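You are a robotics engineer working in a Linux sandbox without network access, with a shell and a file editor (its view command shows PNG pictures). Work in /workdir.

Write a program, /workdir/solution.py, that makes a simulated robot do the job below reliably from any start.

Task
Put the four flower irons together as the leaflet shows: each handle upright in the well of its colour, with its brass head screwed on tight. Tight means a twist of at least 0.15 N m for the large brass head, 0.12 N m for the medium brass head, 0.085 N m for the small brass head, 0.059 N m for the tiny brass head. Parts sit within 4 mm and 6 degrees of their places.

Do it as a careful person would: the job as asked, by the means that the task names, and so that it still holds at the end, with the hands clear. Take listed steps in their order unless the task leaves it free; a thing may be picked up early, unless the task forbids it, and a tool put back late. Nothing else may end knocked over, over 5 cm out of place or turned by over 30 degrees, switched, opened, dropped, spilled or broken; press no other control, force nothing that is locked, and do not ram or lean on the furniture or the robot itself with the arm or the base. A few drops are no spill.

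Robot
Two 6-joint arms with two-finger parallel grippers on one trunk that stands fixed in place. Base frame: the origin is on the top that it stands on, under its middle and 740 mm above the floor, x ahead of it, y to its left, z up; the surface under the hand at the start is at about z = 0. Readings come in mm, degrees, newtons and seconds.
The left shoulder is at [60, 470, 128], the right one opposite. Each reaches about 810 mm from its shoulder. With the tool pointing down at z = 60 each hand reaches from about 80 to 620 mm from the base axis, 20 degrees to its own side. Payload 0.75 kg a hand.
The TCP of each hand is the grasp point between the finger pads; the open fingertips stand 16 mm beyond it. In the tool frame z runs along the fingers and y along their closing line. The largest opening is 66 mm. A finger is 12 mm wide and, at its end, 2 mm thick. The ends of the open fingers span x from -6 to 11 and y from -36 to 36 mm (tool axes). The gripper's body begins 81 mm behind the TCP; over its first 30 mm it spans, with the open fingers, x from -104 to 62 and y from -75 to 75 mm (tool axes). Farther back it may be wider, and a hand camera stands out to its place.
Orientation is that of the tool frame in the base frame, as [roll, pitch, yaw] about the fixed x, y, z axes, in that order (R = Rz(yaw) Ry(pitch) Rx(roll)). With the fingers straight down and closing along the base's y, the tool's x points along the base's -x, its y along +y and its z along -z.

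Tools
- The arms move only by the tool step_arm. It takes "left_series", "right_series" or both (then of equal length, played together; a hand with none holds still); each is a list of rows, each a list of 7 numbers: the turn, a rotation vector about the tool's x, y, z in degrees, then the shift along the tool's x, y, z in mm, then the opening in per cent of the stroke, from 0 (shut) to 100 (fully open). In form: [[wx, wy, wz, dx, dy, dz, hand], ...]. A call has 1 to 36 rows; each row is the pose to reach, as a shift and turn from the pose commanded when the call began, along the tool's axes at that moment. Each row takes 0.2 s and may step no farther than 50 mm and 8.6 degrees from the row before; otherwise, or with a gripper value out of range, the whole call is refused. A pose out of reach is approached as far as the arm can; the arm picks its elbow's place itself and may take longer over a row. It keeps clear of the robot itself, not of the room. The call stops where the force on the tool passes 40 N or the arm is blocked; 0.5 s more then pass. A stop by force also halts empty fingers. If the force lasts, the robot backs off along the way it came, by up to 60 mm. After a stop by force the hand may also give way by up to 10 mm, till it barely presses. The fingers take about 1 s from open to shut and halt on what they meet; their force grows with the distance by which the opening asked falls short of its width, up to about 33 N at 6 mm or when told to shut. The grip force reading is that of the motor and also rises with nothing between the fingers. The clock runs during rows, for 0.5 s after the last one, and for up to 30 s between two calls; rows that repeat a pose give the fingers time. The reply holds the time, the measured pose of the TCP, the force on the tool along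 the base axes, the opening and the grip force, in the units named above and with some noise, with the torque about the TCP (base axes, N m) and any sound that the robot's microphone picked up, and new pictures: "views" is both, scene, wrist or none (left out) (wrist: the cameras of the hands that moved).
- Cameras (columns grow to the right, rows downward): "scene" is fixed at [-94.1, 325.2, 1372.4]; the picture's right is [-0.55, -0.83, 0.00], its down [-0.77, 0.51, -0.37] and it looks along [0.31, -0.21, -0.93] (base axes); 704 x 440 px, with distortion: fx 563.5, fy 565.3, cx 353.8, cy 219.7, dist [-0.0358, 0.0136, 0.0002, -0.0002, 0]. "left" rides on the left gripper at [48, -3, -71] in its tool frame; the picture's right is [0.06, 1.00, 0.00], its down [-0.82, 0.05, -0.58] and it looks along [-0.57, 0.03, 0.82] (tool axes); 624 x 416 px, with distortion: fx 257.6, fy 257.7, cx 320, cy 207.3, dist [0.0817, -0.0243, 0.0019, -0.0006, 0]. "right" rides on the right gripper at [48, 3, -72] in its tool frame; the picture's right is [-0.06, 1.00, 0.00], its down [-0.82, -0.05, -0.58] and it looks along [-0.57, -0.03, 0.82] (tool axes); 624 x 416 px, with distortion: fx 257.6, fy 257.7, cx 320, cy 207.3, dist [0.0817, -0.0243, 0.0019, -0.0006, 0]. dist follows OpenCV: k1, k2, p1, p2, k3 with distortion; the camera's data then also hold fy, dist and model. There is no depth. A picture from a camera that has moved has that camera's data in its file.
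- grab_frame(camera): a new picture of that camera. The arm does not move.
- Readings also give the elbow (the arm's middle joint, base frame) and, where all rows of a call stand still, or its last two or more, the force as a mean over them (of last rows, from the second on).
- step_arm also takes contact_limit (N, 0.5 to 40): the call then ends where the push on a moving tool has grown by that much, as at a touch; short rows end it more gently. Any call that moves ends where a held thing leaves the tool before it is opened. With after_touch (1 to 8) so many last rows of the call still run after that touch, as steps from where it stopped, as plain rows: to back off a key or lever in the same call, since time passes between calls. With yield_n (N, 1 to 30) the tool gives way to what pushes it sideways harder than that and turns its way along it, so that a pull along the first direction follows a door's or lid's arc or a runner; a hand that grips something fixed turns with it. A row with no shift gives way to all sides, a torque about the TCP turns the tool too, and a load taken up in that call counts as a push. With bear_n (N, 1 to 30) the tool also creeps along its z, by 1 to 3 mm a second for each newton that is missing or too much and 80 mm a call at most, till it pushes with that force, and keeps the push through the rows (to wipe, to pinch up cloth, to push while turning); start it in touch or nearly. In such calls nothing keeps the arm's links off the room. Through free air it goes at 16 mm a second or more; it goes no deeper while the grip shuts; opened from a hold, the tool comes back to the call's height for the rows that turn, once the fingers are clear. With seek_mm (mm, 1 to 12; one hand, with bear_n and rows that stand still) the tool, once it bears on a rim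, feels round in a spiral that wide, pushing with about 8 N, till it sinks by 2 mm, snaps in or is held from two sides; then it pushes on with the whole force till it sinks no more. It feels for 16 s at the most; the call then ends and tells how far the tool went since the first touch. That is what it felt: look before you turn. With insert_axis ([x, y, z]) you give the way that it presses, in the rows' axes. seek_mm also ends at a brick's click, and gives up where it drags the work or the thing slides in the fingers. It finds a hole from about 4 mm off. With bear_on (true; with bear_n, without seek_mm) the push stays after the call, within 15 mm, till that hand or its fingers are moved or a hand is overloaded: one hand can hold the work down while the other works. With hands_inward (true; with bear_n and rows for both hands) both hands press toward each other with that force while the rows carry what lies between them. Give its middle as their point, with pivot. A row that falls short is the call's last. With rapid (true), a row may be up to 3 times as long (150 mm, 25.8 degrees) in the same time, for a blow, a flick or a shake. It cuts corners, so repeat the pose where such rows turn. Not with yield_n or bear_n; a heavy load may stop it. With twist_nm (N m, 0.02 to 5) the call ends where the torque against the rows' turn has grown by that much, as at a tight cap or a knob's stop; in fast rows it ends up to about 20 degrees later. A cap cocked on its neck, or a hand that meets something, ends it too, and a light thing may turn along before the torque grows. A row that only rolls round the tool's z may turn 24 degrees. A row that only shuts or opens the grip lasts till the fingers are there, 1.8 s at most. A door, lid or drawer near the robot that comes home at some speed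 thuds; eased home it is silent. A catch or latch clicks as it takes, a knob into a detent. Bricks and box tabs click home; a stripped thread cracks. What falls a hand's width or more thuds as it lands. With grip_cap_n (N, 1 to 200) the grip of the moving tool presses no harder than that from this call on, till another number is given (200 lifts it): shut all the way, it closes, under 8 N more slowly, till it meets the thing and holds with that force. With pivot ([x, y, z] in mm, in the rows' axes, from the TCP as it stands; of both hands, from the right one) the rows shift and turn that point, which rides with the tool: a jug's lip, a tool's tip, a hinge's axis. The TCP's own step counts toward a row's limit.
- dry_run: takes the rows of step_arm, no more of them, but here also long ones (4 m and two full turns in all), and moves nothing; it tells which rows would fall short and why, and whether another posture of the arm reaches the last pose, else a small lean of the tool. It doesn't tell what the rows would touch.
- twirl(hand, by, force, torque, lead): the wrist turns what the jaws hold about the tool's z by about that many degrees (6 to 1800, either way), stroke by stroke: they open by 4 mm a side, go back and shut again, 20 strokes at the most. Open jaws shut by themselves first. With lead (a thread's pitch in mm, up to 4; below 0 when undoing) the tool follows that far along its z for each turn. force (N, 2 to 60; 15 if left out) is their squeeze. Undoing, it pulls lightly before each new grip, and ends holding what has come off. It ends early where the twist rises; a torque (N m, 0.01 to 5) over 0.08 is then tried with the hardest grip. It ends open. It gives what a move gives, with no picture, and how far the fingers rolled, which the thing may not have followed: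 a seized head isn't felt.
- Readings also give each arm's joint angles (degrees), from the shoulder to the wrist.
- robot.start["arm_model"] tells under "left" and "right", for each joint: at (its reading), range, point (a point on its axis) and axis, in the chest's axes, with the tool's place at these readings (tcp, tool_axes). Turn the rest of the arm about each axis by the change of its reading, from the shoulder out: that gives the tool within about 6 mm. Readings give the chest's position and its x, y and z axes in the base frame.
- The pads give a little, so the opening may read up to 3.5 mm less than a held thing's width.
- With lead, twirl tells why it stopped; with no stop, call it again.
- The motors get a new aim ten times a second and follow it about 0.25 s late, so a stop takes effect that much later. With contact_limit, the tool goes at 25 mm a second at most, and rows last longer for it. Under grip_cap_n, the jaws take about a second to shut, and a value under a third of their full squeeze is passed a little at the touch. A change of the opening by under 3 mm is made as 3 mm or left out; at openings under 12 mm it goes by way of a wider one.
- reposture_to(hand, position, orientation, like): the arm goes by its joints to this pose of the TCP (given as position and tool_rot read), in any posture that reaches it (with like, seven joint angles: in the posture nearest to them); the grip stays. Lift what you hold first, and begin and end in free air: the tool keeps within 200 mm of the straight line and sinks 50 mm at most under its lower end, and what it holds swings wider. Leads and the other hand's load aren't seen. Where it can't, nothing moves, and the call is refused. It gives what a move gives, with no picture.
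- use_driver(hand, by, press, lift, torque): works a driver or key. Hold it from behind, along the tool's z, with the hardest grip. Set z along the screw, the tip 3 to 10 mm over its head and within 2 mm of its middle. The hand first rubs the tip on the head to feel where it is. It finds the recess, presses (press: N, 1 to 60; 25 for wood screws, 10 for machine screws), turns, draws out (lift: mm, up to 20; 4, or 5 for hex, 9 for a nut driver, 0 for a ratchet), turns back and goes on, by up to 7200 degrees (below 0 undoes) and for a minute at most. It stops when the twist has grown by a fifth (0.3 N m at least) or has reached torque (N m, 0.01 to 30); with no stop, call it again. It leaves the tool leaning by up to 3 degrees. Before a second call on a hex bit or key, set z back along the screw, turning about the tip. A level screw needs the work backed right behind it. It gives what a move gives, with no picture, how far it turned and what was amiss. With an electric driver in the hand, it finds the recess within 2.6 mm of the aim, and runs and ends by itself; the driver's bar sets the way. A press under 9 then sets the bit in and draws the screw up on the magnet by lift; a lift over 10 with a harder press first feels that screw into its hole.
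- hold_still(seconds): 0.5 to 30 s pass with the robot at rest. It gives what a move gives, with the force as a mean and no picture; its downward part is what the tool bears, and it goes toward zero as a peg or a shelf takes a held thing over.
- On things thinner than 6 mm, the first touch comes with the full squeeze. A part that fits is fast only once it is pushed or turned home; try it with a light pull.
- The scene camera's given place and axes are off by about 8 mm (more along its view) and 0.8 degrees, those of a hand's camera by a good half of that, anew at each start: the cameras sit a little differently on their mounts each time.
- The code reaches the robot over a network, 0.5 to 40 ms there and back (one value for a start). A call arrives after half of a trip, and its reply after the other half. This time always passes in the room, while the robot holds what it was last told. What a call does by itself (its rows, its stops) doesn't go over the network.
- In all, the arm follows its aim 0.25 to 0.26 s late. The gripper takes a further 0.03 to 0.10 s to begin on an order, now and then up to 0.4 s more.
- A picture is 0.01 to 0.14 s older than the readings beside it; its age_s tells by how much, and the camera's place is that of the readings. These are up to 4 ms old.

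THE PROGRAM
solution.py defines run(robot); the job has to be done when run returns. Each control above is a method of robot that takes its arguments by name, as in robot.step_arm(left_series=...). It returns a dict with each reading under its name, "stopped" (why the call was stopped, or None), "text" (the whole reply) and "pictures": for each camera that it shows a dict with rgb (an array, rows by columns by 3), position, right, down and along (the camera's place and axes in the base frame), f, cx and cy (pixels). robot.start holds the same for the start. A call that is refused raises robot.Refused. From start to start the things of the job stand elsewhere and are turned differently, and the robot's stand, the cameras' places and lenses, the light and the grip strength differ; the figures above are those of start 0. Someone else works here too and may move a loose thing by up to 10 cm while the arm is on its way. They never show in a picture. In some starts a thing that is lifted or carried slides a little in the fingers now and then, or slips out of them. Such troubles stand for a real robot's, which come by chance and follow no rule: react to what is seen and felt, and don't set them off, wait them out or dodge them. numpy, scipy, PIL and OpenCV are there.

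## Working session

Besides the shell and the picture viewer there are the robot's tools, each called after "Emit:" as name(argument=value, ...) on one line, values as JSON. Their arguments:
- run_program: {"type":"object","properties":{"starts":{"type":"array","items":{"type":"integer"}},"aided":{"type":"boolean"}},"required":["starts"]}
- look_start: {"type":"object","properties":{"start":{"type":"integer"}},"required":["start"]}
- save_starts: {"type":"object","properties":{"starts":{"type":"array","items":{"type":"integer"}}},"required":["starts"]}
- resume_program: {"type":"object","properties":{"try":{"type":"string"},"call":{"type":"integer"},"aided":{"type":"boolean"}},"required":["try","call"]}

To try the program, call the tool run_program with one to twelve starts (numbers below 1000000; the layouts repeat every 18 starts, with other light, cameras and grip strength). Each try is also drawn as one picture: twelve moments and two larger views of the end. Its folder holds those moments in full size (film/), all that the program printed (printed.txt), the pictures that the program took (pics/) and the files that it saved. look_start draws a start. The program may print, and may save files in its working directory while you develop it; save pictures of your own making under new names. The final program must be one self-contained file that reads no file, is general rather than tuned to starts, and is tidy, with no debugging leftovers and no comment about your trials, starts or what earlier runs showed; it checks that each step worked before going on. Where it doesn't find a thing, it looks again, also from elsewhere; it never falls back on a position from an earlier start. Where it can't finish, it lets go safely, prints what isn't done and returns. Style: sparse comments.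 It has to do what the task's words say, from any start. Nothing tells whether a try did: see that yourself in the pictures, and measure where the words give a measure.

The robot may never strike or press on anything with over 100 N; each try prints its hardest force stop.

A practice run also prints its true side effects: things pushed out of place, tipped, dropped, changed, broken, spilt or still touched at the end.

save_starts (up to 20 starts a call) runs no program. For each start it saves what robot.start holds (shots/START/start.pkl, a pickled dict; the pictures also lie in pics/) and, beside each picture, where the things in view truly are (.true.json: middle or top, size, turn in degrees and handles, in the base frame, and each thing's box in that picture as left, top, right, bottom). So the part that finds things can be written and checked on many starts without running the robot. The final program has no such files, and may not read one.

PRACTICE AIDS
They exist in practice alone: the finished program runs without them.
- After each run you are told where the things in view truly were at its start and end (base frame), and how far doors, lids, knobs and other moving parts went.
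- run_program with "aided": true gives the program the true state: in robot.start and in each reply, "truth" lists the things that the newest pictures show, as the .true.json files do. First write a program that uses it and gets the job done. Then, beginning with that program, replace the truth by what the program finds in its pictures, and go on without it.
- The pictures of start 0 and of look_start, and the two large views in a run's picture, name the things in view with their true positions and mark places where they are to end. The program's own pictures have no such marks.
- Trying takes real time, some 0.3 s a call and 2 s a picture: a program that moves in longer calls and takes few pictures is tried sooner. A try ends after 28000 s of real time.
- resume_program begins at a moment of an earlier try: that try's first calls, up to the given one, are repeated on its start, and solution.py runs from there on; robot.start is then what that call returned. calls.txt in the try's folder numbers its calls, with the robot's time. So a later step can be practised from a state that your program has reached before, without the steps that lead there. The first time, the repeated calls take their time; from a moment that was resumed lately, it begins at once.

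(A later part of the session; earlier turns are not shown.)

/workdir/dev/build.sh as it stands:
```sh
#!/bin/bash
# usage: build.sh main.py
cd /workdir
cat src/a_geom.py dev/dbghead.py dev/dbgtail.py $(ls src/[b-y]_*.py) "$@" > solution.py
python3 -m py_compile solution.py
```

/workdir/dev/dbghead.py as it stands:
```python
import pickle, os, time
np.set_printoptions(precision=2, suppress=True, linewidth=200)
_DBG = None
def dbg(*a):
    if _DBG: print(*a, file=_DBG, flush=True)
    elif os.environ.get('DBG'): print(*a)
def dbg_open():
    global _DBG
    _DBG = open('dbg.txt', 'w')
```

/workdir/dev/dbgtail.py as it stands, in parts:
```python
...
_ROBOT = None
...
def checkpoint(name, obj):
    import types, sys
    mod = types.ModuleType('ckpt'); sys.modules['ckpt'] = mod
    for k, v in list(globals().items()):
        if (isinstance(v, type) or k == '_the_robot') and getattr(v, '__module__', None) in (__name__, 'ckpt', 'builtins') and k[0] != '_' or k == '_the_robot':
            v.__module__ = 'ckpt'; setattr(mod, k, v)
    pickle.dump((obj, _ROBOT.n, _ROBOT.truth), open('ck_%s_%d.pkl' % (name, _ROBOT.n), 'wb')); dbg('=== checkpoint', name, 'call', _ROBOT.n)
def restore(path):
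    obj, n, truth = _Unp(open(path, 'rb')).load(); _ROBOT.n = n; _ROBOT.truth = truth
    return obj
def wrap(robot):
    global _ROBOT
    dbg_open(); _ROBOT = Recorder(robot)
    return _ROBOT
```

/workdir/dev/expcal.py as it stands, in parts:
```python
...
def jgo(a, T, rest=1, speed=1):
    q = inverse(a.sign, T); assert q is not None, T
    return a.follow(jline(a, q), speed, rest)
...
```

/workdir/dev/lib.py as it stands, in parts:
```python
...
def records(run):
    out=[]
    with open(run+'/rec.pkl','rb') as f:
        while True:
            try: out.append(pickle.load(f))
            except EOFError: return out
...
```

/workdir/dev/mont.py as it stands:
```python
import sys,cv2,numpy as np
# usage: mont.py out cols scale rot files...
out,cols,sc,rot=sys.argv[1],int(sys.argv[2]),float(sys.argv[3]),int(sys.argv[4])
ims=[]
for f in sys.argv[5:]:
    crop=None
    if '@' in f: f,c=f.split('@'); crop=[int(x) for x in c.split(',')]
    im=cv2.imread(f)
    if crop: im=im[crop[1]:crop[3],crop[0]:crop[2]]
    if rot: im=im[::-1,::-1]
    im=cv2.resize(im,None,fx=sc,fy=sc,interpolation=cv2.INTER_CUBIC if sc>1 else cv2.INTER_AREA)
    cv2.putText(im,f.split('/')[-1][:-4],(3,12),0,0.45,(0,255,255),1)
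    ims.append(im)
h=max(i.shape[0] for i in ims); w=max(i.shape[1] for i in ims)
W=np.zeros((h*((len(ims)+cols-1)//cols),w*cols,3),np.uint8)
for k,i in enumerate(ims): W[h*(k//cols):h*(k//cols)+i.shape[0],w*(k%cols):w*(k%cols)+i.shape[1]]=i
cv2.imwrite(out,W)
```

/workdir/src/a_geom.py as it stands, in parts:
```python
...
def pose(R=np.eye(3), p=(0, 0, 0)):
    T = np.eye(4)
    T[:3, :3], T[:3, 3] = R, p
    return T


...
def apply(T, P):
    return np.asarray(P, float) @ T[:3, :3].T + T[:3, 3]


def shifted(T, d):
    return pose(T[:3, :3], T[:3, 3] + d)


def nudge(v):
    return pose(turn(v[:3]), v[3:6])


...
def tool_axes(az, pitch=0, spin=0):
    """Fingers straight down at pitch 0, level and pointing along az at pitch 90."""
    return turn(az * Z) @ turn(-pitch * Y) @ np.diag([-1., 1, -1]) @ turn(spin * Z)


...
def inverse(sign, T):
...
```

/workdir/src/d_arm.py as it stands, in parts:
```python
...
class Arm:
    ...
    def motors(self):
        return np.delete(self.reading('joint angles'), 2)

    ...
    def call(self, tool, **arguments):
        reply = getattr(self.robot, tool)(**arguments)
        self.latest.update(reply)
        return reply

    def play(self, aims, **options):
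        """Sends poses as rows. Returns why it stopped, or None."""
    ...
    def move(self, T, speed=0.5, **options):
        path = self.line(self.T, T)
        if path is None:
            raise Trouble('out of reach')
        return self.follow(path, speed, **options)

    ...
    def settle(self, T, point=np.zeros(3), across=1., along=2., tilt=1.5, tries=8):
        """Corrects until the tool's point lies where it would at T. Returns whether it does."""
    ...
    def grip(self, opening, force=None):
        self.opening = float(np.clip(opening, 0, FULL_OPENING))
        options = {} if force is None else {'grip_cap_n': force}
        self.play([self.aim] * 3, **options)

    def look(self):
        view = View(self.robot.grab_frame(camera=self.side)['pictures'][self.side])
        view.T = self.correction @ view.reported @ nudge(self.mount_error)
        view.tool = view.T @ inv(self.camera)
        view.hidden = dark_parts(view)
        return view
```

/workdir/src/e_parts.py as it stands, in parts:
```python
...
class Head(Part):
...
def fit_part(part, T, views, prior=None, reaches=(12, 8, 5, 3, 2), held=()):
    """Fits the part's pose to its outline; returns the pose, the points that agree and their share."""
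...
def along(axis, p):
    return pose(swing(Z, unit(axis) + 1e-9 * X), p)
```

View /tmp/a.png

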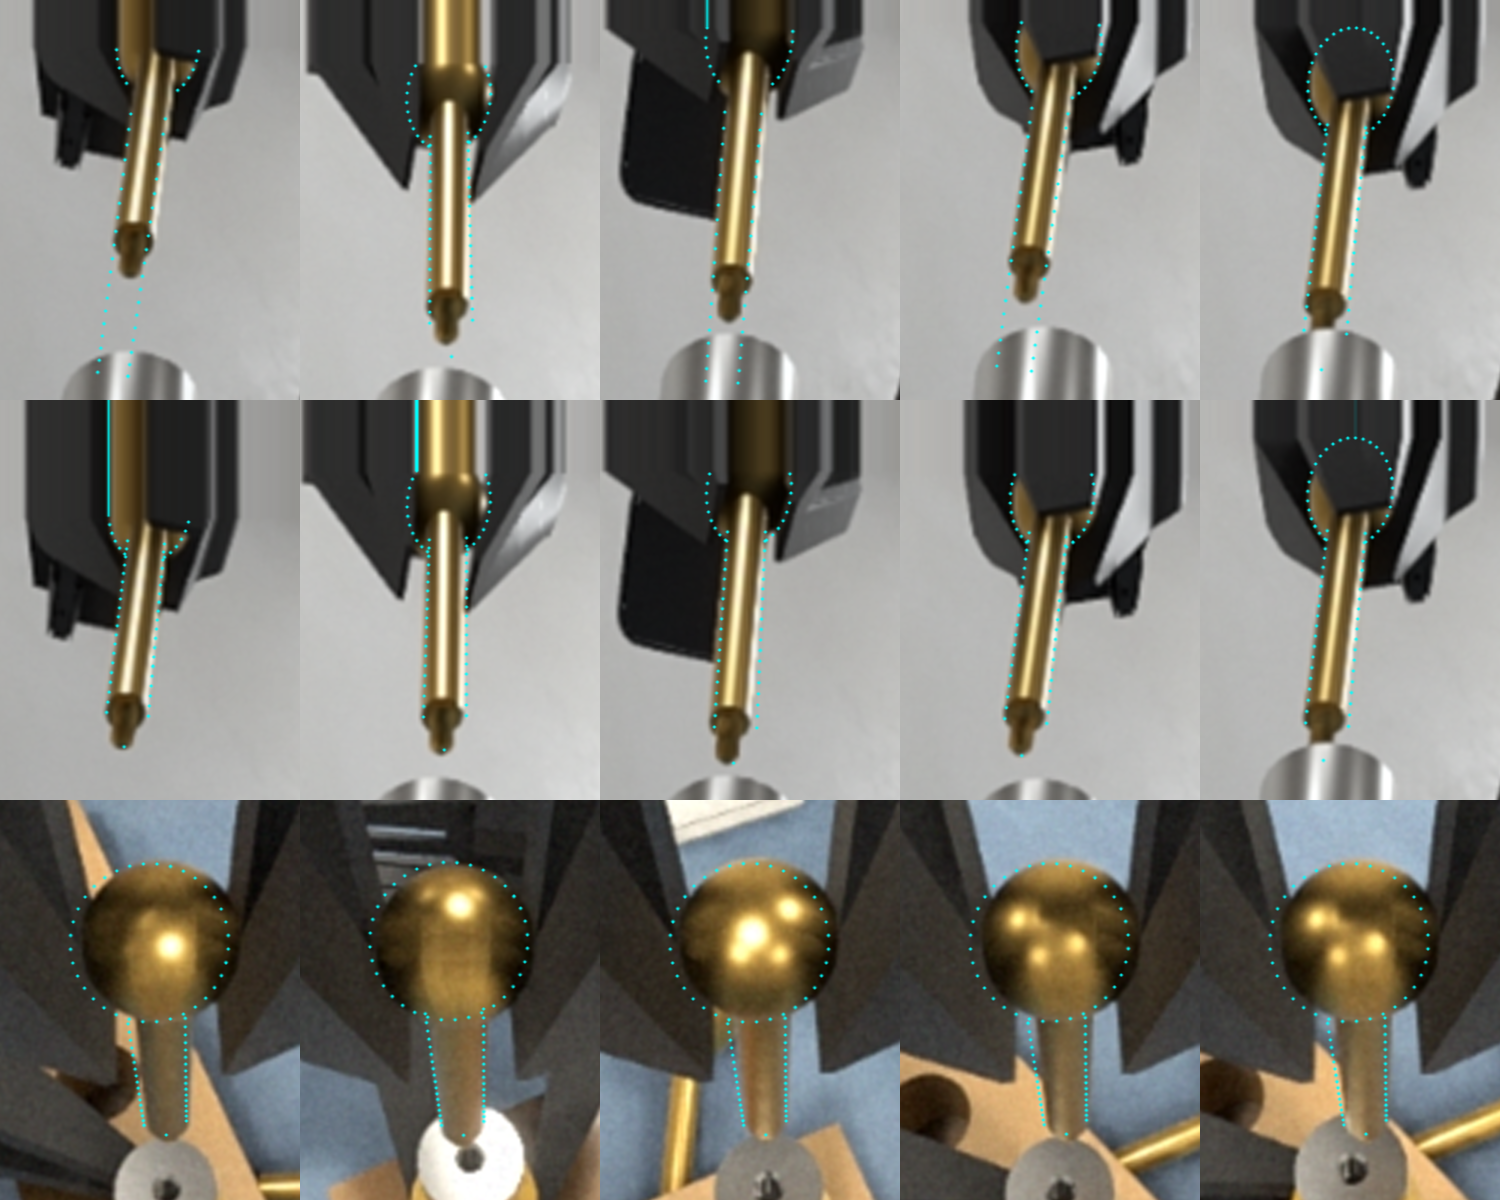

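```bash
cd /workdir && cat >> dev/expcal.py <<'E'
def tru(r, *names):
    for t in r.get('truth', []) or []:
        if any(n in t['name'] for n in names): dbg('   TRUTH', t['name'], t['centre'], 'yaw', t['yaw'], 'tilt', t['tilt'], t['foot_top_z'])
def both(arms, *names):
    for a in arms: a.look()
    for t in _ROBOT.truth.values():
        if any(n in t['name'] for n in names): dbg('   TRUTH', t['name'], t['centre'], 'yaw', t['yaw'], 'tilt', t['tilt'], t['foot_top_z'])
def said(r): dbg('   SAID', r['stopped'], '|', ' ; '.join(l for l in r['text'].split('\n') if not any(k in l for k in ('elbow', 'chest', 'truth'))) [:1500])
E
cat > dev/e5.py <<'E'
def run(robot):
    robot = wrap(robot)
    arms, stand, hold, g, top = restore('/workdir/runs/010_start0/ck_over_108.pkl'); L, R = arms
    h = Head('tiny', 16, 4, .059); g = along([-.037, .008, 1], [-.3, .3, 2.6]); top = np.array([342.2, -82.2, 141]); tip = apply(g, [0, 0, 66.5])
    def over(z, az=50):
        Rg = tool_axes(az)
        return pose(Rg, top + z * Z - Rg @ tip)
    R.move(over(4), .25); R.settle(over(4), tip, across=.6, along=2.5); both(arms, 'tiny', 'yellow')
    checkpoint('aim', (arms, stand, hold, g, top))
    for k in range(5):
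        R.play([shifted(R.aim, -3 * Z)] * 3); dbg('tip', apply(R.T, tip) - top); both(arms, 'tiny', 'yellow')
    checkpoint('down', (arms, stand, hold, g, top))
    said(R.call('twirl', hand='right', by=360, force=15, lead=.7)); dbg('tip', apply(R.T, tip) - top); both(arms, 'tiny', 'yellow')
    said(R.call('twirl', hand='right', by=1800, force=15, lead=.7, torque=.07)); dbg('tip', apply(R.T, tip) - top); both(arms, 'tiny', 'yellow')
    said(R.call('twirl', hand='right', by=1800, force=15, lead=.7, torque=.07)); dbg('tip', apply(R.T, tip) - top); both(arms, 'tiny', 'yellow')
E
dev/build.sh dev/expcal.py dev/e5.py
```

```text
(no output)
```

Emit:
resume_program(try="010_start0", call=108, aided=true)

```text
start 0: the program ran to its end; ended at 169 s after 35 calls; force stops 0; side effects: fi handle yellow is still touched; picture: runs/011_start0/film.png
truly, at the start (base frame, mm): red iron handle middle [411.0, 320.0, 22.0], turned -64.0 degrees; green iron handle middle [359.0, 428.0, 22.0], turned -64.0 degrees; blue iron handle middle [437.0, 266.0, 22.0], turned -64.0 degrees; yellow iron handle middle [385.0, 374.0, 22.0], turned -64.0 degrees; large brass head middle [412.0, -74.0, 13.0], turned 155.0 degrees; medium brass head middle [416.0, -367.0, 10.0], turned 67.0 degrees; small brass head middle [407.0, -187.0, 8.0], turned -17.0 degrees; tiny brass head middle [237.0, -330.0, 45.0], turned -100.0 degrees; drilled block middle [242.0, -300.0, 21.0], turned -100.0 degrees; leaflet middle [627.0, 37.0, 133.0], turned -89.0 degrees; handle rest middle [398.0, 347.0, 7.0], turned -64.0 degrees
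truly, at the end (base frame, mm): red iron handle middle [411.0, 320.0, 22.0], turned -64.0 degrees; green iron handle middle [359.0, 428.0, 22.0], turned -64.0 degrees; blue iron handle middle [437.0, 266.0, 22.0], turned -64.0 degrees; yellow iron handle middle [334.0, -80.0, 76.0], turned -105.0 degrees; large brass head middle [412.0, -74.0, 13.0], turned 155.0 degrees; medium brass head middle [416.0, -367.0, 10.0], turned 67.0 degrees; small brass head middle [407.0, -187.0, 8.0], turned -17.0 degrees; tiny brass head middle [158.0, -229.0, 6.0], turned 21.0 degrees; drilled block middle [242.0, -300.0, 21.0], turned -100.0 degrees; leaflet middle [627.0, 37.0, 133.0], turned -89.0 degrees; handle rest middle [398.0, 347.0, 7.0], turned -64.0 degrees
```

```bash
cd /workdir && grep -v picture runs/011_start0/dbg.txt | cut -c1-1300; python3 dev/mont.py /tmp/a.png 9 1.6 1 $(ls runs/011_start0/pics/*right.png | grep -v 000_ | tail -9 | sed 's/$/@270,80,400,240/') $(ls runs/011_start0/pics/*left.png | grep -v 000_ | tail -9 | sed 's/$/@240,256,370,416/')
```

```text
   right 1 rows at [342.75 -82.94 212.55] lag [ 3.69  1.18 -6.54] F [6.  6.7 2. ] w 11.8 33.1 t 124.7  
     settle [ 2.13  0.19 -1.51] [-0.1  -0.35  0.13]
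   right 2 rows at [342.05 -83.34 212.66] lag [ 4.07  1.9  -6.45] F [5.7 7.6 2.1] w 11.8 33.4 t 125.7  
     settle [ 1.38 -0.09 -1.4 ] [-0.1  -0.34  0.23]
   right 2 rows at [339.91 -85.91 212.79] lag [ 2.55  0.12 -6.27] F [ 0.8  0.8 -1.5] w 11.8 33.0 t 126.6  
     settle [-2.92 -0.11 -1.36] [-0.1  -1.15  0.25]
   right 2 rows at [341.44 -83.43 212.75] lag [ 2.65  1.   -6.34] F [4.3 6.2 1.2] w 11.8 32.8 t 127.5  
     settle [ 1.04 -0.51 -1.31] [-0.1  -0.25  0.22]
   right 2 rows at [341.23 -83.71 212.35] lag [ 2.63  1.51 -6.77] F [5.  7.2 2.2] w 11.8 33.0 t 128.4  
     settle [ 0.68 -0.49 -1.71] [-0.1  -0.25  0.22]
   right 2 rows at [340.51 -84.79 213.05] lag [ 1.97  1.02 -6.09] F [ 1.2  2.4 -0.6] w 11.8 33.2 t 129.3  
     settle [-0.85 -0.36 -1.03] [-0.1  -0.45  0.23]
   right 2 rows at [340.31 -84.99 213.25] lag [ 1.17  0.49 -5.89] F [2.3 2.4 0. ] w 11.8 32.6 t 130.2  
     settle [-1.13 -0.38 -0.83] [-0.1  -0.45  0.23]
   right 2 rows at [339.71 -85.6  213.64] lag [-0.17 -0.59 -5.49] F [-1.6 -1.4 -2.1] w 11.8 32.6 t 131.1  
     settle [-2.1  -0.45 -0.46] [-0.1  -0.55  0.23]
   right 2 rows at [342.63 -84.14 213.54] lag [ 1.51 -0.08 -5.59] F [2.6 3.4 0. ] w 11.8 33.1 t 132.1  
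     settle [ 1.85  1.22 -0.52] [-0.4   0.25  0.21]
   TRUTH yellow iron handle [334.0, -80.0, 76.0] yaw -105.0 tilt 1 [10.0, 142.0]
   TRUTH tiny brass head [336.0, -83.0, 184.0] yaw -90.0 tilt 3 [147.0, 222.0]
=== checkpoint aim call 119
   right 3 rows at [342.32 -84.4  209.85] lag [ 1.21 -0.38 -6.29] F [5.8 6.9 2.6] w 11.8 32.9 t 133.2  
tip [ 1.81  0.37 -0.2 ]
   TRUTH yellow iron handle [334.0, -80.0, 76.0] yaw -105.0 tilt 1 [10.0, 142.0]
   TRUTH tiny brass head [336.0, -83.0, 180.0] yaw -90.0 tilt 3 [143.0, 218.0]
   right 3 rows at [342.93 -83.31 208.77] lag [ 1.81  0.72 -4.39] F [3.4 5.7 2. ] w 11.8 32.8 t 134.4  
tip [ 2.66  1.75 -1.26]
   TRUTH yellow iron handle [334.0, -80.0, 76.0] yaw -105.0 tilt 1 [10.0, 142.0]
   TRUTH tiny brass head [336.0, -82.0, 180.0] yaw -90.0 tilt 3 [142.0, 217.0]
   right 3 rows at [342.82 -83.28 208.2 ] lag [ 1.71  0.72 -1.99] F [4.7 5.8 4.6] w 11.8 33.3 t 135.6  
tip [ 2.7   1.96 -1.82]
   TRUTH yellow iron handle [334.0, -80.0, 76.0] yaw -105.0 tilt 1 [10.0, 142.0]
   TRUTH tiny brass head [336.0, -82.0, 179.0] yaw -90.0 tilt 3 [141.0, 217.0]
   right 3 rows at [342.72 -83.57 208.22] lag [1.61 0.42 1.01] F [4.6 4.8 7. ] w 11.8 33.2 t 136.8  
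tip [ 2.91  2.04 -1.76]
   TRUTH yellow iron handle [334.0, -80.0, 76.0] yaw -105.0 tilt 1 [10.0, 142.0]
   TRUTH tiny brass head [336.0, -82.0, 179.0] yaw -90.0 tilt 4 [141.0, 217.0]
   right 3 rows at [342.52 -83.77 208.25] lag [1.41 0.22 4.01] F [3.9 4.4 7.7] w 11.8 32.9 t 137.9  
tip [ 3.    2.38 -1.69]
   TRUTH yellow iron handle [334.0, -80.0, 76.0] yaw -105.0 tilt 1 [10.0, 142.0]
   TRUTH tiny brass head [336.0, -82.0, 179.0] yaw -90.0 tilt 4 [141.0, 217.0]
=== checkpoint down call 134
   SAID the grip shut on nothing | t: 164.7 ; left_position: [322.1, -87.0, 95.7] ; left_tool_rot: [178.2, 82.8, 146.3] ; left_wrist_force: [-2.5, 2.7, 2.9] ; left_mean force: [-1.98, 3.51, 3.92] ; left_ft_torque: [0.07, 0.05, 0.05] ; left_width: 21.0 ; left_grasp_force: 33.4 ; left_joint angles: [78.3, 39.9, 0.0, 91.7, -116.5, 53.5, 137.3] ; right_position: [337.1, -86.6, 206.3] ; right_tool_rot: [177.9, 1.0, 86.2] ; right_wrist_force: [-0.8, -0.2, 0.7] ; right_mean force: [-0.27, 0.12, 0.23] ; right_ft_torque: [-0.05, 0.05, 0.04] ; right_width: 0.0 ; right_grasp_force: 0.1 ; right_joint angles: [55.1, 23.3, 0.0, 61.8, -2.3, 94.7, 148.6] ; heard: thud ; fingers rolled: 150.0 ; strokes: 2 ; stopped: the grip shut on nothing
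tip [ 0.45 -4.03 -3.02]
   TRUTH yellow iron handle [334.0, -80.0, 76.0] yaw -105.0 tilt 1 [10.0, 142.0]
   TRUTH tiny brass head [158.0, -229.0, 6.0] yaw 21.0 tilt 86 [-8.0, 19.0]
   SAID the jaws are shut, and hold nothing | t: 166.8 ; left_position: [322.1, -87.0, 95.7] ; left_tool_rot: [178.2, 82.8, 146.3] ; left_wrist_force: [-2.1, 3.0, 3.8] ; left_mean force: [-2.04, 3.43, 3.75] ; left_ft_torque: [0.11, -0.02, 0.04] ; left_width: 21.0 ; left_grasp_force: 32.5 ; left_joint angles: [78.3, 39.9, 0.0, 91.7, -116.5, 53.5, 137.3] ; right_position: [337.1, -86.6, 206.4] ; right_tool_rot: [177.9, 1.0, 86.2] ; right_wrist_force: [-0.3, -0.2, 0.7] ; right_mean force: [0.1, -0.04, -0.01] ; right_ft_torque: [-0.05, 0.06, 0.01] ; right_width: 0.0 ; right_grasp_force: 0.0 ; right_joint angles: [55.1, 23.3, 0.0, 61.8, -2.3, 94.7, 148.6] ; fingers rolled: 0.0 ; strokes: 0 ; stopped: the jaws are shut, and hold nothing
tip [ 0.45 -4.03 -2.92]
   TRUTH yellow iron handle [334.0, -80.0, 76.0] yaw -105.0 tilt 1 [10.0, 142.0]
   TRUTH tiny brass head [158.0, -229.0, 6.0] yaw 21.0 tilt 86 [-8.0, 19.0]
   SAID the jaws are shut, and hold nothing | t: 168.9 ; left_position: [322.2, -87.0, 95.7] ; left_tool_rot: [178.2, 82.8, 146.3] ; left_wrist_force: [-1.7, 3.2, 4.0] ; left_mean force: [-1.79, 3.36, 3.67] ; left_ft_torque: [0.1, 0.01, 0.03] ; left_width: 21.0 ; left_grasp_force: 33.1 ; left_joint angles: [78.3, 39.9, 0.0, 91.7, -116.5, 53.5, 137.3] ; right_position: [337.2, -86.6, 206.4] ; right_tool_rot: [177.9, 1.0, 86.2] ; right_wrist_force: [0.5, 0.0, -0.2] ; right_mean force: [-0.06, -0.05, 0.26] ; right_ft_torque: [-0.08, -0.02, -0.03] ; right_width: 0.0 ; right_grasp_force: 0.1 ; right_joint angles: [55.1, 23.3, 0.0, 61.8, -2.3, 94.7, 148.6] ; fingers rolled: 0.0 ; strokes: 0 ; stopped: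 the jaws are shut, and hold nothing
tip [ 0.55 -4.03 -2.92]
   TRUTH yellow iron handle [334.0, -80.0, 76.0] yaw -105.0 tilt 1 [10.0, 142.0]
   TRUTH tiny brass head [158.0, -229.0, 6.0] yaw 21.0 tilt 86 [-8.0, 19.0]
```

View /tmp/a.png

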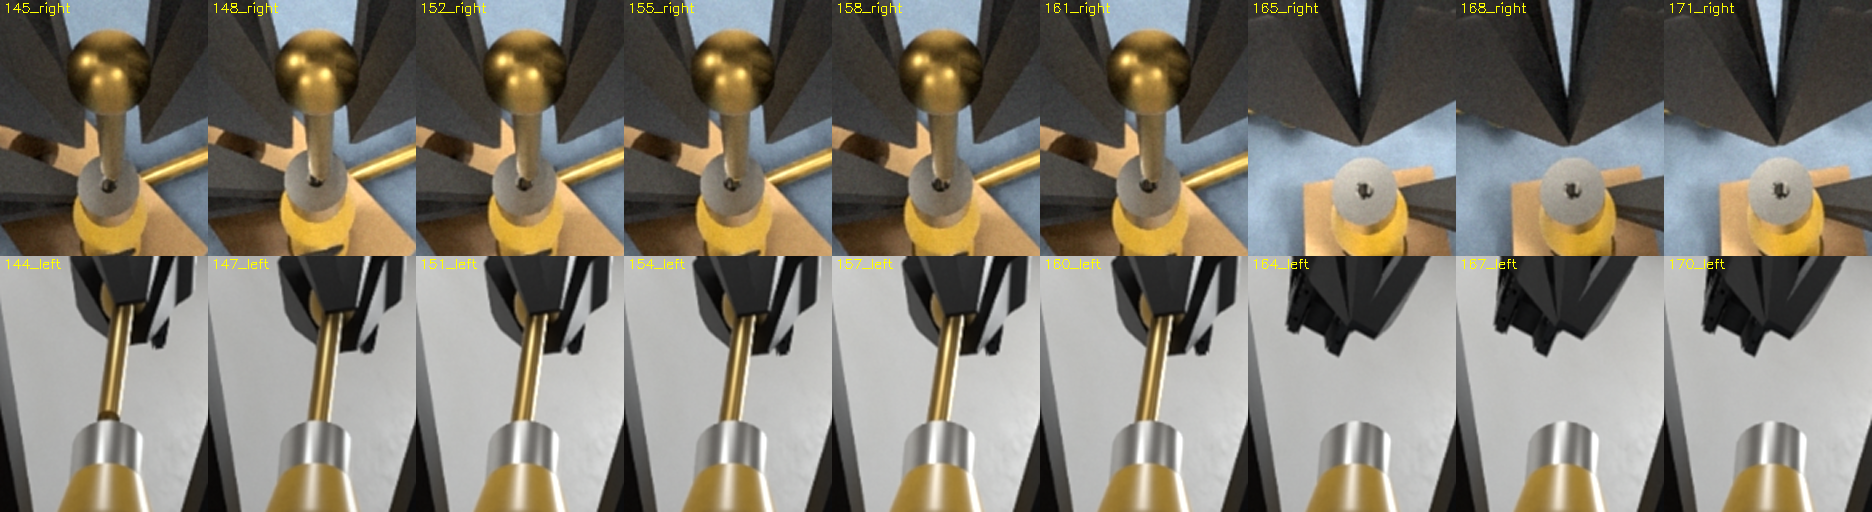

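```bash
cd /workdir && cat >> dev/expcal.py <<'E'
def said(r):
    t = r['text'].split('\n'); dbg('   SAID', ' ; '.join(l for l in t if not any(l.startswith(k) for k in ('left_', 'right_', 'chest', 'truth')))[:900])
    for s in ('left', 'right'): dbg('       ', s, r[s + '_position'], r[s + '_tool_rot'], 'F', r.get(s + '_mean force', r[s + '_wrist_force']), 'M', r[s + '_ft_torque'], 'w', r[s + '_width'], r[s + '_grasp_force'])
E
cat > dev/e5.py <<'E'
def run(robot):
    robot = wrap(robot)
    arms, stand, hold, g, top = restore('/workdir/runs/011_start0/ck_aim_119.pkl'); L, R = arms
    tip = apply(g, [0, 0, 66.5])
    said(R.call('step_arm', right_series=[[0, 0, 0, 0, 0, 0, 0]] * 5, bear_n=6, seek_mm=5)); dbg('tip', apply(R.T, tip) - top); both(arms, 'tiny', 'yellow')
    checkpoint('sought', (arms, stand, hold, g, top))
    for k in range(2):
        said(R.call('step_arm', right_series=[[0, 0, 10 * j, 0, 0, 0, 0] for j in range(1, 7)], bear_n=5)); dbg('tip', apply(R.T, tip) - top); both(arms, 'tiny', 'yellow')
    checkpoint('turned', (arms, stand, hold, g, top))
    said(R.call('twirl', hand='right', by=360, force=15, lead=.7)); dbg('tip', apply(R.T, tip) - top); both(arms, 'tiny', 'yellow')
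    said(R.call('twirl', hand='right', by=1800, force=15, lead=.7, torque=.07)); dbg('tip', apply(R.T, tip) - top); both(arms, 'tiny', 'yellow')
    said(R.call('twirl', hand='right', by=1800, force=15, lead=.7, torque=.07)); dbg('tip', apply(R.T, tip) - top); both(arms, 'tiny', 'yellow')
E
dev/build.sh dev/expcal.py dev/e5.py
cat > dev/last.sh <<'E'
#!/bin/bash
ls -d /workdir/runs/* | tail -1
E
chmod +x dev/last.sh
```

```text
(no output)
```

Emit:
resume_program(try="011_start0", call=119, aided=true)

```text
start 0: the program ran to its end; ended at 359 s after 18 calls; force stops 0; side effects: fi handle yellow is still touched; picture: runs/012_start0/film.png
truly, at the start (base frame, mm): red iron handle middle [411.0, 320.0, 22.0], turned -64.0 degrees; green iron handle middle [359.0, 428.0, 22.0], turned -64.0 degrees; blue iron handle middle [437.0, 266.0, 22.0], turned -64.0 degrees; yellow iron handle middle [385.0, 374.0, 22.0], turned -64.0 degrees; large brass head middle [412.0, -74.0, 13.0], turned 155.0 degrees; medium brass head middle [416.0, -367.0, 10.0], turned 67.0 degrees; small brass head middle [407.0, -187.0, 8.0], turned -17.0 degrees; tiny brass head middle [237.0, -330.0, 45.0], turned -100.0 degrees; drilled block middle [242.0, -300.0, 21.0], turned -100.0 degrees; leaflet middle [627.0, 37.0, 133.0], turned -89.0 degrees; handle rest middle [398.0, 347.0, 7.0], turned -64.0 degrees
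truly, at the end (base frame, mm): red iron handle middle [411.0, 320.0, 22.0], turned -64.0 degrees; green iron handle middle [359.0, 428.0, 22.0], turned -64.0 degrees; blue iron handle middle [437.0, 266.0, 22.0], turned -64.0 degrees; yellow iron handle middle [334.0, -80.0, 76.0], turned -105.0 degrees; large brass head middle [412.0, -74.0, 13.0], turned 155.0 degrees; medium brass head middle [416.0, -367.0, 10.0], turned 67.0 degrees; small brass head middle [407.0, -187.0, 8.0], turned -17.0 degrees; tiny brass head middle [335.0, -80.0, 172.0], turned -150.0 degrees; drilled block middle [242.0, -300.0, 21.0], turned -100.0 degrees; leaflet middle [627.0, 37.0, 133.0], turned -89.0 degrees; handle rest middle [398.0, 347.0, 7.0], turned -64.0 degrees
```

```bash
cd /workdir && D=$(dev/last.sh); grep -v picture $D/dbg.txt | cut -c1-900; python3 dev/mont.py /tmp/a.png 6 1.6 1 $(ls $D/pics/*right.png | grep -v 000_ | tail -6 | sed 's/$/@270,80,400,240/') $(ls $D/pics/*left.png | grep -v 000_ | tail -6 | sed 's/$/@240,256,370,416/')
```

```text
   SAID t: 144.4 ; right joints allow a turn about the tool's z of: [170.0, -180.0] ; the right tool went since the first touch: [-3.3, 0.4, -9.0] ; stopped in row 5 (right hand): it sank and bears again, or is held from two sides; the commanded pose is now the measured one
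        left [321.1, -87.6, 95.8] [176.6, 82.7, 144.6] F [-1.97, 3.34, 3.7] M [0.16, 0.09, -0.06] w 21.3 32.7
        right [335.6, -85.7, 198.4] [-177.4, 1.6, -129.6] F [1.05, 1.24, 7.36] M [-0.06, 0.07, 0.01] w 10.9 33.4
tip [  0.66   3.21 -10.7 ]
   TRUTH yellow iron handle [333.0, -81.0, 76.0] yaw -105.0 tilt 1 [10.0, 143.0]
   TRUTH tiny brass head [332.0, -83.0, 173.0] yaw -91.0 tilt 1 [136.0, 211.0]
=== checkpoint sought call 122
   SAID t: 146.2 ; right joints allow a turn about the tool's z of: [110.0, -240.0]
        left [321.4, -87.3, 95.8] [176.8, 82.8, 145.0] F [-0.8, 1.8, 1.2] M [0.04, 0.06, -0.02] w 21.0 32.4
        right [336.8, -84.6, 197.9] [179.1, 3.6, 171.0] F [2.6, 4.5, 9.3] M [-0.16, -0.02, 0.1] w 10.9 33.6
tip [  4.4    2.92 -11.04]
   TRUTH yellow iron handle [334.0, -80.0, 76.0] yaw -105.0 tilt 1 [10.0, 142.0]
   TRUTH tiny brass head [333.0, -82.0, 173.0] yaw -151.0 tilt 1 [136.0, 210.0]
   SAID t: 148.0 ; right joints allow a turn about the tool's z of: [50.0, -300.0]
        left [321.5, -87.3, 95.8] [176.2, 82.8, 144.4] F [-1.1, 1.6, 0.7] M [0.06, 0.06, -0.05] w 21.0 33.1
        right [337.0, -84.4, 197.6] [176.4, 0.8, 110.8] F [2.4, 3.8, 9.4] M [-0.1, 0.03, 0.04] w 10.9 33.5
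tip [  3.43   0.7  -11.5 ]
   TRUTH yellow iron handle [334.0, -80.0, 76.0] yaw -105.0 tilt 1 [10.0, 142.0]
   TRUTH tiny brass head [333.0, -82.0, 173.0] yaw 149.0 tilt 1 [136.0, 210.0]
=== checkpoint turned call 128
   SAID t: 210.4 ; fingers rolled: 170.0 ; strokes: 4 ; stopped: it turns too hard, or the strokes slip, at about 0.14 N m
        left [322.0, -87.4, 95.8] [176.5, 82.9, 144.7] F [0.28, -1.17, 0.14] M [0.01, -0.03, 0.03] w 21.0 32.4
        right [339.1, -82.9, 198.6] [176.8, 0.6, 108.8] F [1.08, 1.92, 1.27] M [0.03, -0.02, -0.02] w 66.1 0.2
tip [  4.99   2.05 -10.51]
   TRUTH yellow iron handle [334.0, -80.0, 76.0] yaw -105.0 tilt 1 [10.0, 143.0]
   TRUTH tiny brass head [335.0, -82.0, 173.0] yaw -72.0 tilt 1 [136.0, 210.0]
   SAID t: 282.9 ; fingers rolled: 60.0 ; strokes: 1 ; stopped: the grip shut on nothing
        left [321.9, -87.0, 95.9] [177.4, 82.9, 145.6] F [-0.29, 0.62, 0.08] M [-0.02, -0.08, 0.01] w 21.0 32.9
        right [338.1, -81.9, 183.7] [177.6, -1.1, 73.3] F [-0.01, 0.79, -0.01] M [0.08, 0.17, -0.04] w 7.0 26.5
tip [  1.62   2.49 -25.5 ]
   TRUTH yellow iron handle [334.0, -80.0, 76.0] yaw -105.0 tilt 0 [10.0, 142.0]
   TRUTH tiny brass head [334.0, -80.0, 173.0] yaw -131.0 tilt 0 [136.0, 210.0]
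   SAID t: 358.8 ; fingers rolled: 17.0 ; strokes: 2
        left [321.9, -87.1, 96.0] [176.8, 82.9, 144.9] F [-0.05, 0.17, -0.07] M [0.01, -0.02, 0.04] w 21.0 33.3
        right [338.1, -83.0, 178.8] [178.5, -0.5, 71.4] F [1.98, 2.88, 0.34] M [-0.05, 0.0, 0.08] w 66.1 0.0
tip [  0.33   1.   -30.39]
   TRUTH yellow iron handle [334.0, -80.0, 76.0] yaw -105.0 tilt 0 [10.0, 142.0]
   TRUTH tiny brass head [335.0, -80.0, 172.0] yaw -150.0 tilt 0 [135.0, 210.0]
```

View /tmp/a.png

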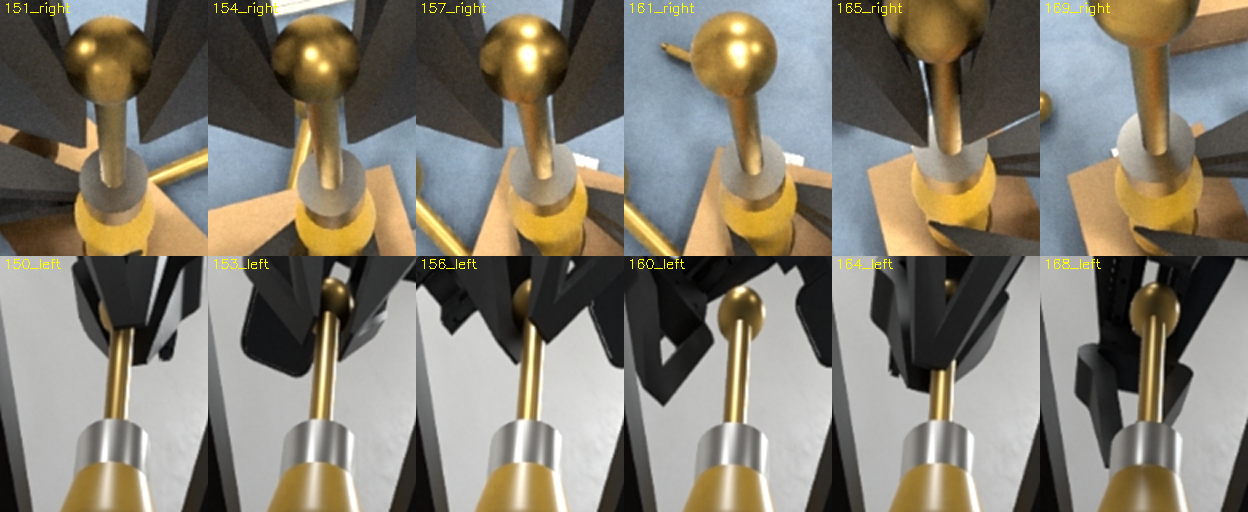

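```bash
cd /workdir && cat >> dev/expcal.py <<'E'
def torque(a, n=12):
    ms = []
    for _ in range(n): ms.append([a.call('hold_still', seconds=.5)[s + '_ft_torque'][2] for s in ('left', 'right')])
    return np.mean(ms, 0)
def yaws(a, *names):
    a.look(); return [(t['name'][:6], t['yaw'], t['tilt'], t['centre']) for t in _ROBOT.truth.values() if any(n in t['name'] for n in names)]
E
cat > dev/e5.py <<'E'
def run(robot):
    robot = wrap(robot)
    arms, stand, hold, g, top = restore('/workdir/runs/012_start0/ck_sought_122.pkl'); L, R = arms
    h = Head('tiny', 16, 4, .059); R.aim = R.reported; R.sag[:] = 0
    R.grip(40); dbg(yaws(R, 'tiny', 'yellow')); L.grip(45); dbg(yaws(R, 'tiny', 'yellow'))
    def stroke(n, step):
        v = R.look(); c = apply(R.T, [0, 0, 5])
        Th, k, sh = fit_part(h, along(-Z, [342, -82, 201]), [v], prior=lambda M: [M[0, 2] / .01, M[1, 2] / .01, (M[2, 3] - 201) / .3]); dbg('head', Th[:3, 3], k, sh)
        Rg = tool_axes(150); G = pose(Rg, Th[:3, 3] - Rg @ [0, 0, 6]); R.move(G, 1); R.settle(G, across=1.2, along=2, tries=4); R.grip(0, 20)
        for j in range(n):
            R.play([R.aim @ nudge([0, 0, step * i / 4, 0, 0, 0]) for i in range(1, 5)]); 
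            dbg('#', j, 'roll', R.motors[5], 'lag', inverse(1, R.aim)[5] - R.motors[5], 'M', np.round(torque(R, 5), 3).tolist(), yaws(R, 'tiny', 'yellow'))
        R.grip(40)
    stroke(6, 30)
    L.grip(0)
    checkpoint('free', (arms, stand, hold, g, top))
    stroke(12, 15); stroke(12, 15); stroke(12, 15)
E
dev/build.sh dev/expcal.py dev/e5.py
```

```text
(no output)
```

Emit:
resume_program(try="012_start0", call=122, aided=true)

```text
start 0: the program ran to its end; ended at 664 s after 528 calls; force stops 0; side effects: fi handle yellow is still touched; picture: runs/013_start0/film.png
truly, at the start (base frame, mm): red iron handle middle [411.0, 320.0, 22.0], turned -64.0 degrees; green iron handle middle [359.0, 428.0, 22.0], turned -64.0 degrees; blue iron handle middle [437.0, 266.0, 22.0], turned -64.0 degrees; yellow iron handle middle [385.0, 374.0, 22.0], turned -64.0 degrees; large brass head middle [412.0, -74.0, 13.0], turned 155.0 degrees; medium brass head middle [416.0, -367.0, 10.0], turned 67.0 degrees; small brass head middle [407.0, -187.0, 8.0], turned -17.0 degrees; tiny brass head middle [237.0, -330.0, 45.0], turned -100.0 degrees; drilled block middle [242.0, -300.0, 21.0], turned -100.0 degrees; leaflet middle [627.0, 37.0, 133.0], turned -89.0 degrees; handle rest middle [398.0, 347.0, 7.0], turned -64.0 degrees
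truly, at the end (base frame, mm): red iron handle middle [411.0, 320.0, 22.0], turned -64.0 degrees; green iron handle middle [359.0, 428.0, 22.0], turned -64.0 degrees; blue iron handle middle [437.0, 266.0, 22.0], turned -64.0 degrees; yellow iron handle middle [332.0, -80.0, 79.0], turned 80.0 degrees; large brass head middle [412.0, -74.0, 13.0], turned 155.0 degrees; medium brass head middle [416.0, -367.0, 10.0], turned 67.0 degrees; small brass head middle [407.0, -187.0, 8.0], turned -17.0 degrees; tiny brass head middle [333.0, -82.0, 175.0], turned -87.0 degrees; drilled block middle [242.0, -300.0, 21.0], turned -100.0 degrees; leaflet middle [627.0, 37.0, 133.0], turned -89.0 degrees; handle rest middle [398.0, 347.0, 7.0], turned -64.0 degrees
```

```bash
cd /workdir && D=$(dev/last.sh); grep -E '^(#|\[|head|==)' $D/dbg.txt | cut -c1-220 | sed 's/\.0\b//g'; python3 - <<'E'
exec(open('/workdir/dev/lib.py').read())
for n,name,kw,r in records(sorted(glob.glob('runs/*'))[-1]):
    if 'heard' in r.get('text',''): print(n,[l for l in r['text'].split('\n') if 'heard' in l])
    if name=='grab_frame': k=list(r.keys())
print(k)
E
```

```text
[('yellow', -105, 1, [333, -81, 76]), ('tiny b', -91, 1, [332, -83, 173])]
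[('yellow', -105, 0, [334, -79, 76]), ('tiny b', -92, 0, [334, -79, 173])]
head [342.1  -79.49 200.57] 62 0.8378378378378378
# 0 roll -66.3 lag 0.3672415777201792 M [-0.016, 0.066] [('yellow', -135, 1, [333, -78, 76]), ('tiny b', -121, 1, [335, -77, 173])]
# 1 roll -36.3 lag 0.3672415777201792 M [-0.026, 0.046] [('yellow', -163, 1, [333, -78, 76]), ('tiny b', -151, 1, [336, -77, 173])]
# 2 roll -6.3 lag 0.3672415777201765 M [0.004, 0.074] [('yellow', 167, 1, [334, -78, 76]), ('tiny b', 179, 1, [336, -77, 173])]
# 3 roll 23.5 lag 0.5672415777201749 M [-0.006, 0.076] [('yellow', 137, 2, [334, -79, 76]), ('tiny b', 149, 2, [337, -78, 173])]
# 4 roll 53.4 lag 0.6672415777201692 M [-0.01, 0.064] [('yellow', 113, 2, [334, -78, 76]), ('tiny b', 120, 2, [337, -77, 173])]
# 5 roll 83.6 lag 0.4672415777201735 M [0.012, 0.056] [('yellow', 86, 2, [334, -78, 76]), ('tiny b', 90, 2, [337, -79, 174])]
=== checkpoint free call 204
head [337.96 -82.38 200.61] 56 0.8
# 0 roll -81 lag 0.4844947704492455 M [0.026, 0.066] [('yellow', 84, 2, [332, -80, 77]), ('tiny b', 73, 2, [330, -81, 174])]
# 1 roll -66.1 lag 0.584494770449254 M [0.022, 0.06] [('yellow', 84, 2, [332, -80, 78]), ('tiny b', 58, 2, [329, -81, 175])]
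# 2 roll -51 lag 0.4844947704492597 M [0.032, 0.064] [('yellow', 84, 2, [332, -80, 78]), ('tiny b', 43, 2, [329, -81, 175])]
# 3 roll -36 lag 0.4844947704492597 M [-0.026, 0.072] [('yellow', 84, 2, [331, -80, 78]), ('tiny b', 29, 2, [329, -81, 175])]
# 4 roll -20.9 lag 0.38449477044925473 M [0.02, 0.058] [('yellow', 84, 2, [331, -80, 78]), ('tiny b', 14, 2, [328, -81, 175])]
# 5 roll -6.2 lag 0.6844947704492581 M [-0.014, 0.074] [('yellow', 84, 2, [331, -80, 79]), ('tiny b', -1, 2, [328, -81, 176])]
# 6 roll 9.1 lag 0.3844947704492565 M [0, 0.072] [('yellow', 84, 2, [331, -80, 79]), ('tiny b', -16, 2, [328, -81, 175])]
# 7 roll 24 lag 0.48449477044924905 M [-0.04, 0.078] [('yellow', 84, 2, [331, -80, 79]), ('tiny b', -31, 2, [328, -82, 176])]
# 8 roll 38.9 lag 0.584494770449254 M [-0.012, 0.082] [('yellow', 84, 2, [332, -80, 79]), ('tiny b', -46, 2, [329, -82, 176])]
# 9 roll 54.2 lag 0.28449477044924976 M [0.034, 0.072] [('yellow', 84, 2, [332, -80, 79]), ('tiny b', -61, 2, [329, -82, 176])]
# 10 roll 69.3 lag 0.18449477044924834 M [0.004, 0.066] [('yellow', 83, 2, [332, -80, 79]), ('tiny b', -76, 2, [329, -82, 176])]
# 11 roll 83.9 lag 0.5844947704492398 M [-0.024, 0.064] [('yellow', 83, 2, [332, -80, 80]), ('tiny b', -91, 2, [329, -82, 176])]
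head [336.85 -84.1  201.1 ] 53 0.7361111111111112
# 0 roll -81.4 lag 0.5942056479581481 M [0.014, 0.058] [('yellow', 83, 2, [332, -80, 77]), ('tiny b', -105, 2, [329, -82, 174])]
# 1 roll -66.3 lag 0.4942056479581538 M [-0.008, 0.062] [('yellow', 83, 1, [332, -80, 76]), ('tiny b', -119, 2, [330, -82, 173])]
# 2 roll -51.2 lag 0.3942056479581382 M [-0.012, 0.08] [('yellow', 83, 1, [332, -80, 77]), ('tiny b', -134, 1, [330, -82, 173])]
# 3 roll -36.3 lag 0.4942056479581396 M [-0.012, 0.068] [('yellow', 83, 1, [332, -80, 76]), ('tiny b', -149, 1, [330, -81, 173])]
# 4 roll -21.3 lag 0.49420564795814315 M [-0.036, 0.07] [('yellow', 83, 1, [332, -80, 77]), ('tiny b', -164, 1, [331, -81, 173])]
# 5 roll -6.3 lag 0.49420564795814226 M [0.014, 0.076] [('yellow', 83, 1, [332, -79, 76]), ('tiny b', -179, 1, [332, -81, 173])]
# 6 roll 8.6 lag 0.594205647958141 M [0.032, 0.068] [('yellow', 82, 1, [332, -79, 76]), ('tiny b', 166, 1, [332, -81, 173])]
# 7 roll 23.7 lag 0.49420564795814315 M [-0.028, 0.064] [('yellow', 82, 1, [332, -79, 76]), ('tiny b', 151, 1, [332, -81, 173])]
# 8 roll 38.6 lag 0.5942056479581339 M [-0.016, 0.062] [('yellow', 82, 1, [332, -80, 76]), ('tiny b', 136, 1, [332, -82, 173])]
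# 9 roll 53.8 lag 0.3942056479581453 M [-0.012, 0.068] [('yellow', 82, 1, [332, -80, 76]), ('tiny b', 121, 1, [332, -82, 173])]
# 10 roll 68.6 lag 0.5942056479581481 M [-0.004, 0.096] [('yellow', 82, 2, [332, -80, 77]), ('tiny b', 107, 2, [332, -83, 173])]
# 11 roll 83.5 lag 0.6942056479581424 M [-0.05, 0.088] [('yellow', 81, 2, [332, -80, 77]), ('tiny b', 92, 2, [332, -83, 173])]
head [339.46 -83.94 200.58] 55 0.7638888888888888
# 0 roll -81.6 lag 0.5551934130885883 M [-0.078, 0.066] [('yellow', 81, 1, [332, -80, 77]), ('tiny b', 77, 2, [332, -83, 174])]
# 1 roll -66.5 lag 0.45519341308859396 M [-0.042, 0.058] [('yellow', 81, 1, [332, -80, 78]), ('tiny b', 62, 1, [332, -82, 174])]
# 2 roll -51.5 lag 0.45519341308859396 M [-0.042, 0.074] [('yellow', 81, 1, [332, -80, 78]), ('tiny b', 47, 1, [332, -83, 175])]
# 3 roll -36.6 lag 0.5551934130885883 M [-0.054, 0.08] [('yellow', 81, 1, [332, -80, 79]), ('tiny b', 32, 1, [332, -82, 175])]
# 4 roll -21.5 lag 0.45519341308859396 M [0.012, 0.086] [('yellow', 81, 1, [332, -80, 79]), ('tiny b', 17, 1, [332, -82, 175])]
# 5 roll -6.7 lag 0.655193413088587 M [-0.024, 0.066] [('yellow', 81, 1, [332, -80, 79]), ('tiny b', 3, 1, [332, -82, 175])]
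# 6 roll 8.4 lag 0.5551934130885865 M [-0.02, 0.076] [('yellow', 81, 1, [332, -80, 79]), ('tiny b', -12, 1, [332, -82, 175])]
# 7 roll 23.3 lag 0.6551934130885826 M [0, 0.062] [('yellow', 81, 1, [332, -80, 79]), ('tiny b', -27, 1, [332, -82, 176])]
# 8 roll 38.2 lag 0.755193413088584 M [0, 0.048] [('yellow', 81, 1, [332, -80, 79]), ('tiny b', -42, 1, [333, -82, 175])]
# 9 roll 53.4 lag 0.5551934130885812 M [-0.02, 0.09] [('yellow', 80, 1, [332, -80, 79]), ('tiny b', -57, 1, [332, -82, 175])]
# 10 roll 68.2 lag 0.7551934130885769 M [-0.028, 0.06] [('yellow', 80, 1, [332, -80, 79]), ('tiny b', -72, 2, [332, -83, 175])]
# 11 roll 83.4 lag 0.5551934130885741 M [-0.03, 0.074] [('yellow', 80, 2, [332, -80, 79]), ('tiny b', -87, 2, [332, -83, 176])]
['stopped', 'text', 'taken', 'truth', 'pictures']
```

```bash
cd /workdir && cat > dev/e5.py <<'E'
def run(robot):
    robot = wrap(robot)
    arms, stand, hold, g, top = restore('/workdir/runs/013_start0/ck_free_204.pkl'); L, R = arms
    h = Head('tiny', 16, 4, .059); acc = [0, None]
    def rel():
        y = yaws(R, 'tiny', 'yellow'); d = y[0][1] - y[1][1]
        if acc[1] is not None: acc[0] += (d - acc[1] + 90) % 360 - 90
        acc[1] = d; return acc[0], y
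    def stroke(n, step):
        v = R.look()
        Th, k, sh = fit_part(h, along(-Z, [340, -82, 201]), [v], prior=lambda M: [M[0, 2] / .01, M[1, 2] / .01, (M[2, 3] - 201) / .3]); dbg('head', Th[:3, 3], k, sh)
        Rg = tool_axes(200); G = pose(Rg, Th[:3, 3] - Rg @ [0, 0, 7]); jgo(R, G); R.settle(G, across=1.2, along=2, tries=4); R.grip(0, 20); rel()
        for j in range(n):
            R.play([R.aim @ nudge([0, 0, step * i / 4, 0, 0, -.05 * i]) for i in range(1, 5)]); 
            dbg('#', j, 'roll', R.motors[5], 'lag', round(inverse(1, R.aim)[5] - R.motors[5], 1), 'M', np.round(torque(R, 3), 3).tolist(), rel(), R.latest.get('heard'))
        R.grip(40)
    for k in range(6):
        stroke(5, 55); checkpoint('s', (arms, stand, hold, g, top))
E
dev/build.sh dev/expcal.py dev/e5.py
```

```text
(no output)
```

Emit:
resume_program(try="013_start0", call=204, aided=true)

```text
start 0: the program ran to its end; ended at 524 s after 280 calls; force stops 0; side effects: fi handle yellow is still touched; picture: runs/014_start0/film.png
truly, at the start (base frame, mm): red iron handle middle [411.0, 320.0, 22.0], turned -64.0 degrees; green iron handle middle [359.0, 428.0, 22.0], turned -64.0 degrees; blue iron handle middle [437.0, 266.0, 22.0], turned -64.0 degrees; yellow iron handle middle [385.0, 374.0, 22.0], turned -64.0 degrees; large brass head middle [412.0, -74.0, 13.0], turned 155.0 degrees; medium brass head middle [416.0, -367.0, 10.0], turned 67.0 degrees; small brass head middle [407.0, -187.0, 8.0], turned -17.0 degrees; tiny brass head middle [237.0, -330.0, 45.0], turned -100.0 degrees; drilled block middle [242.0, -300.0, 21.0], turned -100.0 degrees; leaflet middle [627.0, 37.0, 133.0], turned -89.0 degrees; handle rest middle [398.0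, 347.0, 7.0], turned -64.0 degrees
truly, at the end (base frame, mm): red iron handle middle [411.0, 320.0, 22.0], turned -64.0 degrees; green iron handle middle [359.0, 428.0, 22.0], turned -64.0 degrees; blue iron handle middle [437.0, 266.0, 22.0], turned -64.0 degrees; yellow iron handle middle [332.0, -80.0, 77.0], turned 77.0 degrees; large brass head middle [412.0, -74.0, 13.0], turned 155.0 degrees; medium brass head middle [416.0, -367.0, 10.0], turned 67.0 degrees; small brass head middle [407.0, -187.0, 8.0], turned -17.0 degrees; tiny brass head middle [331.0, -83.0, 172.0], turned 97.0 degrees; drilled block middle [242.0, -300.0, 21.0], turned -100.0 degrees; leaflet middle [627.0, 37.0, 133.0], turned -89.0 degrees; handle rest middle [398.0, 347.0, 7.0], turned -64.0 degrees
```

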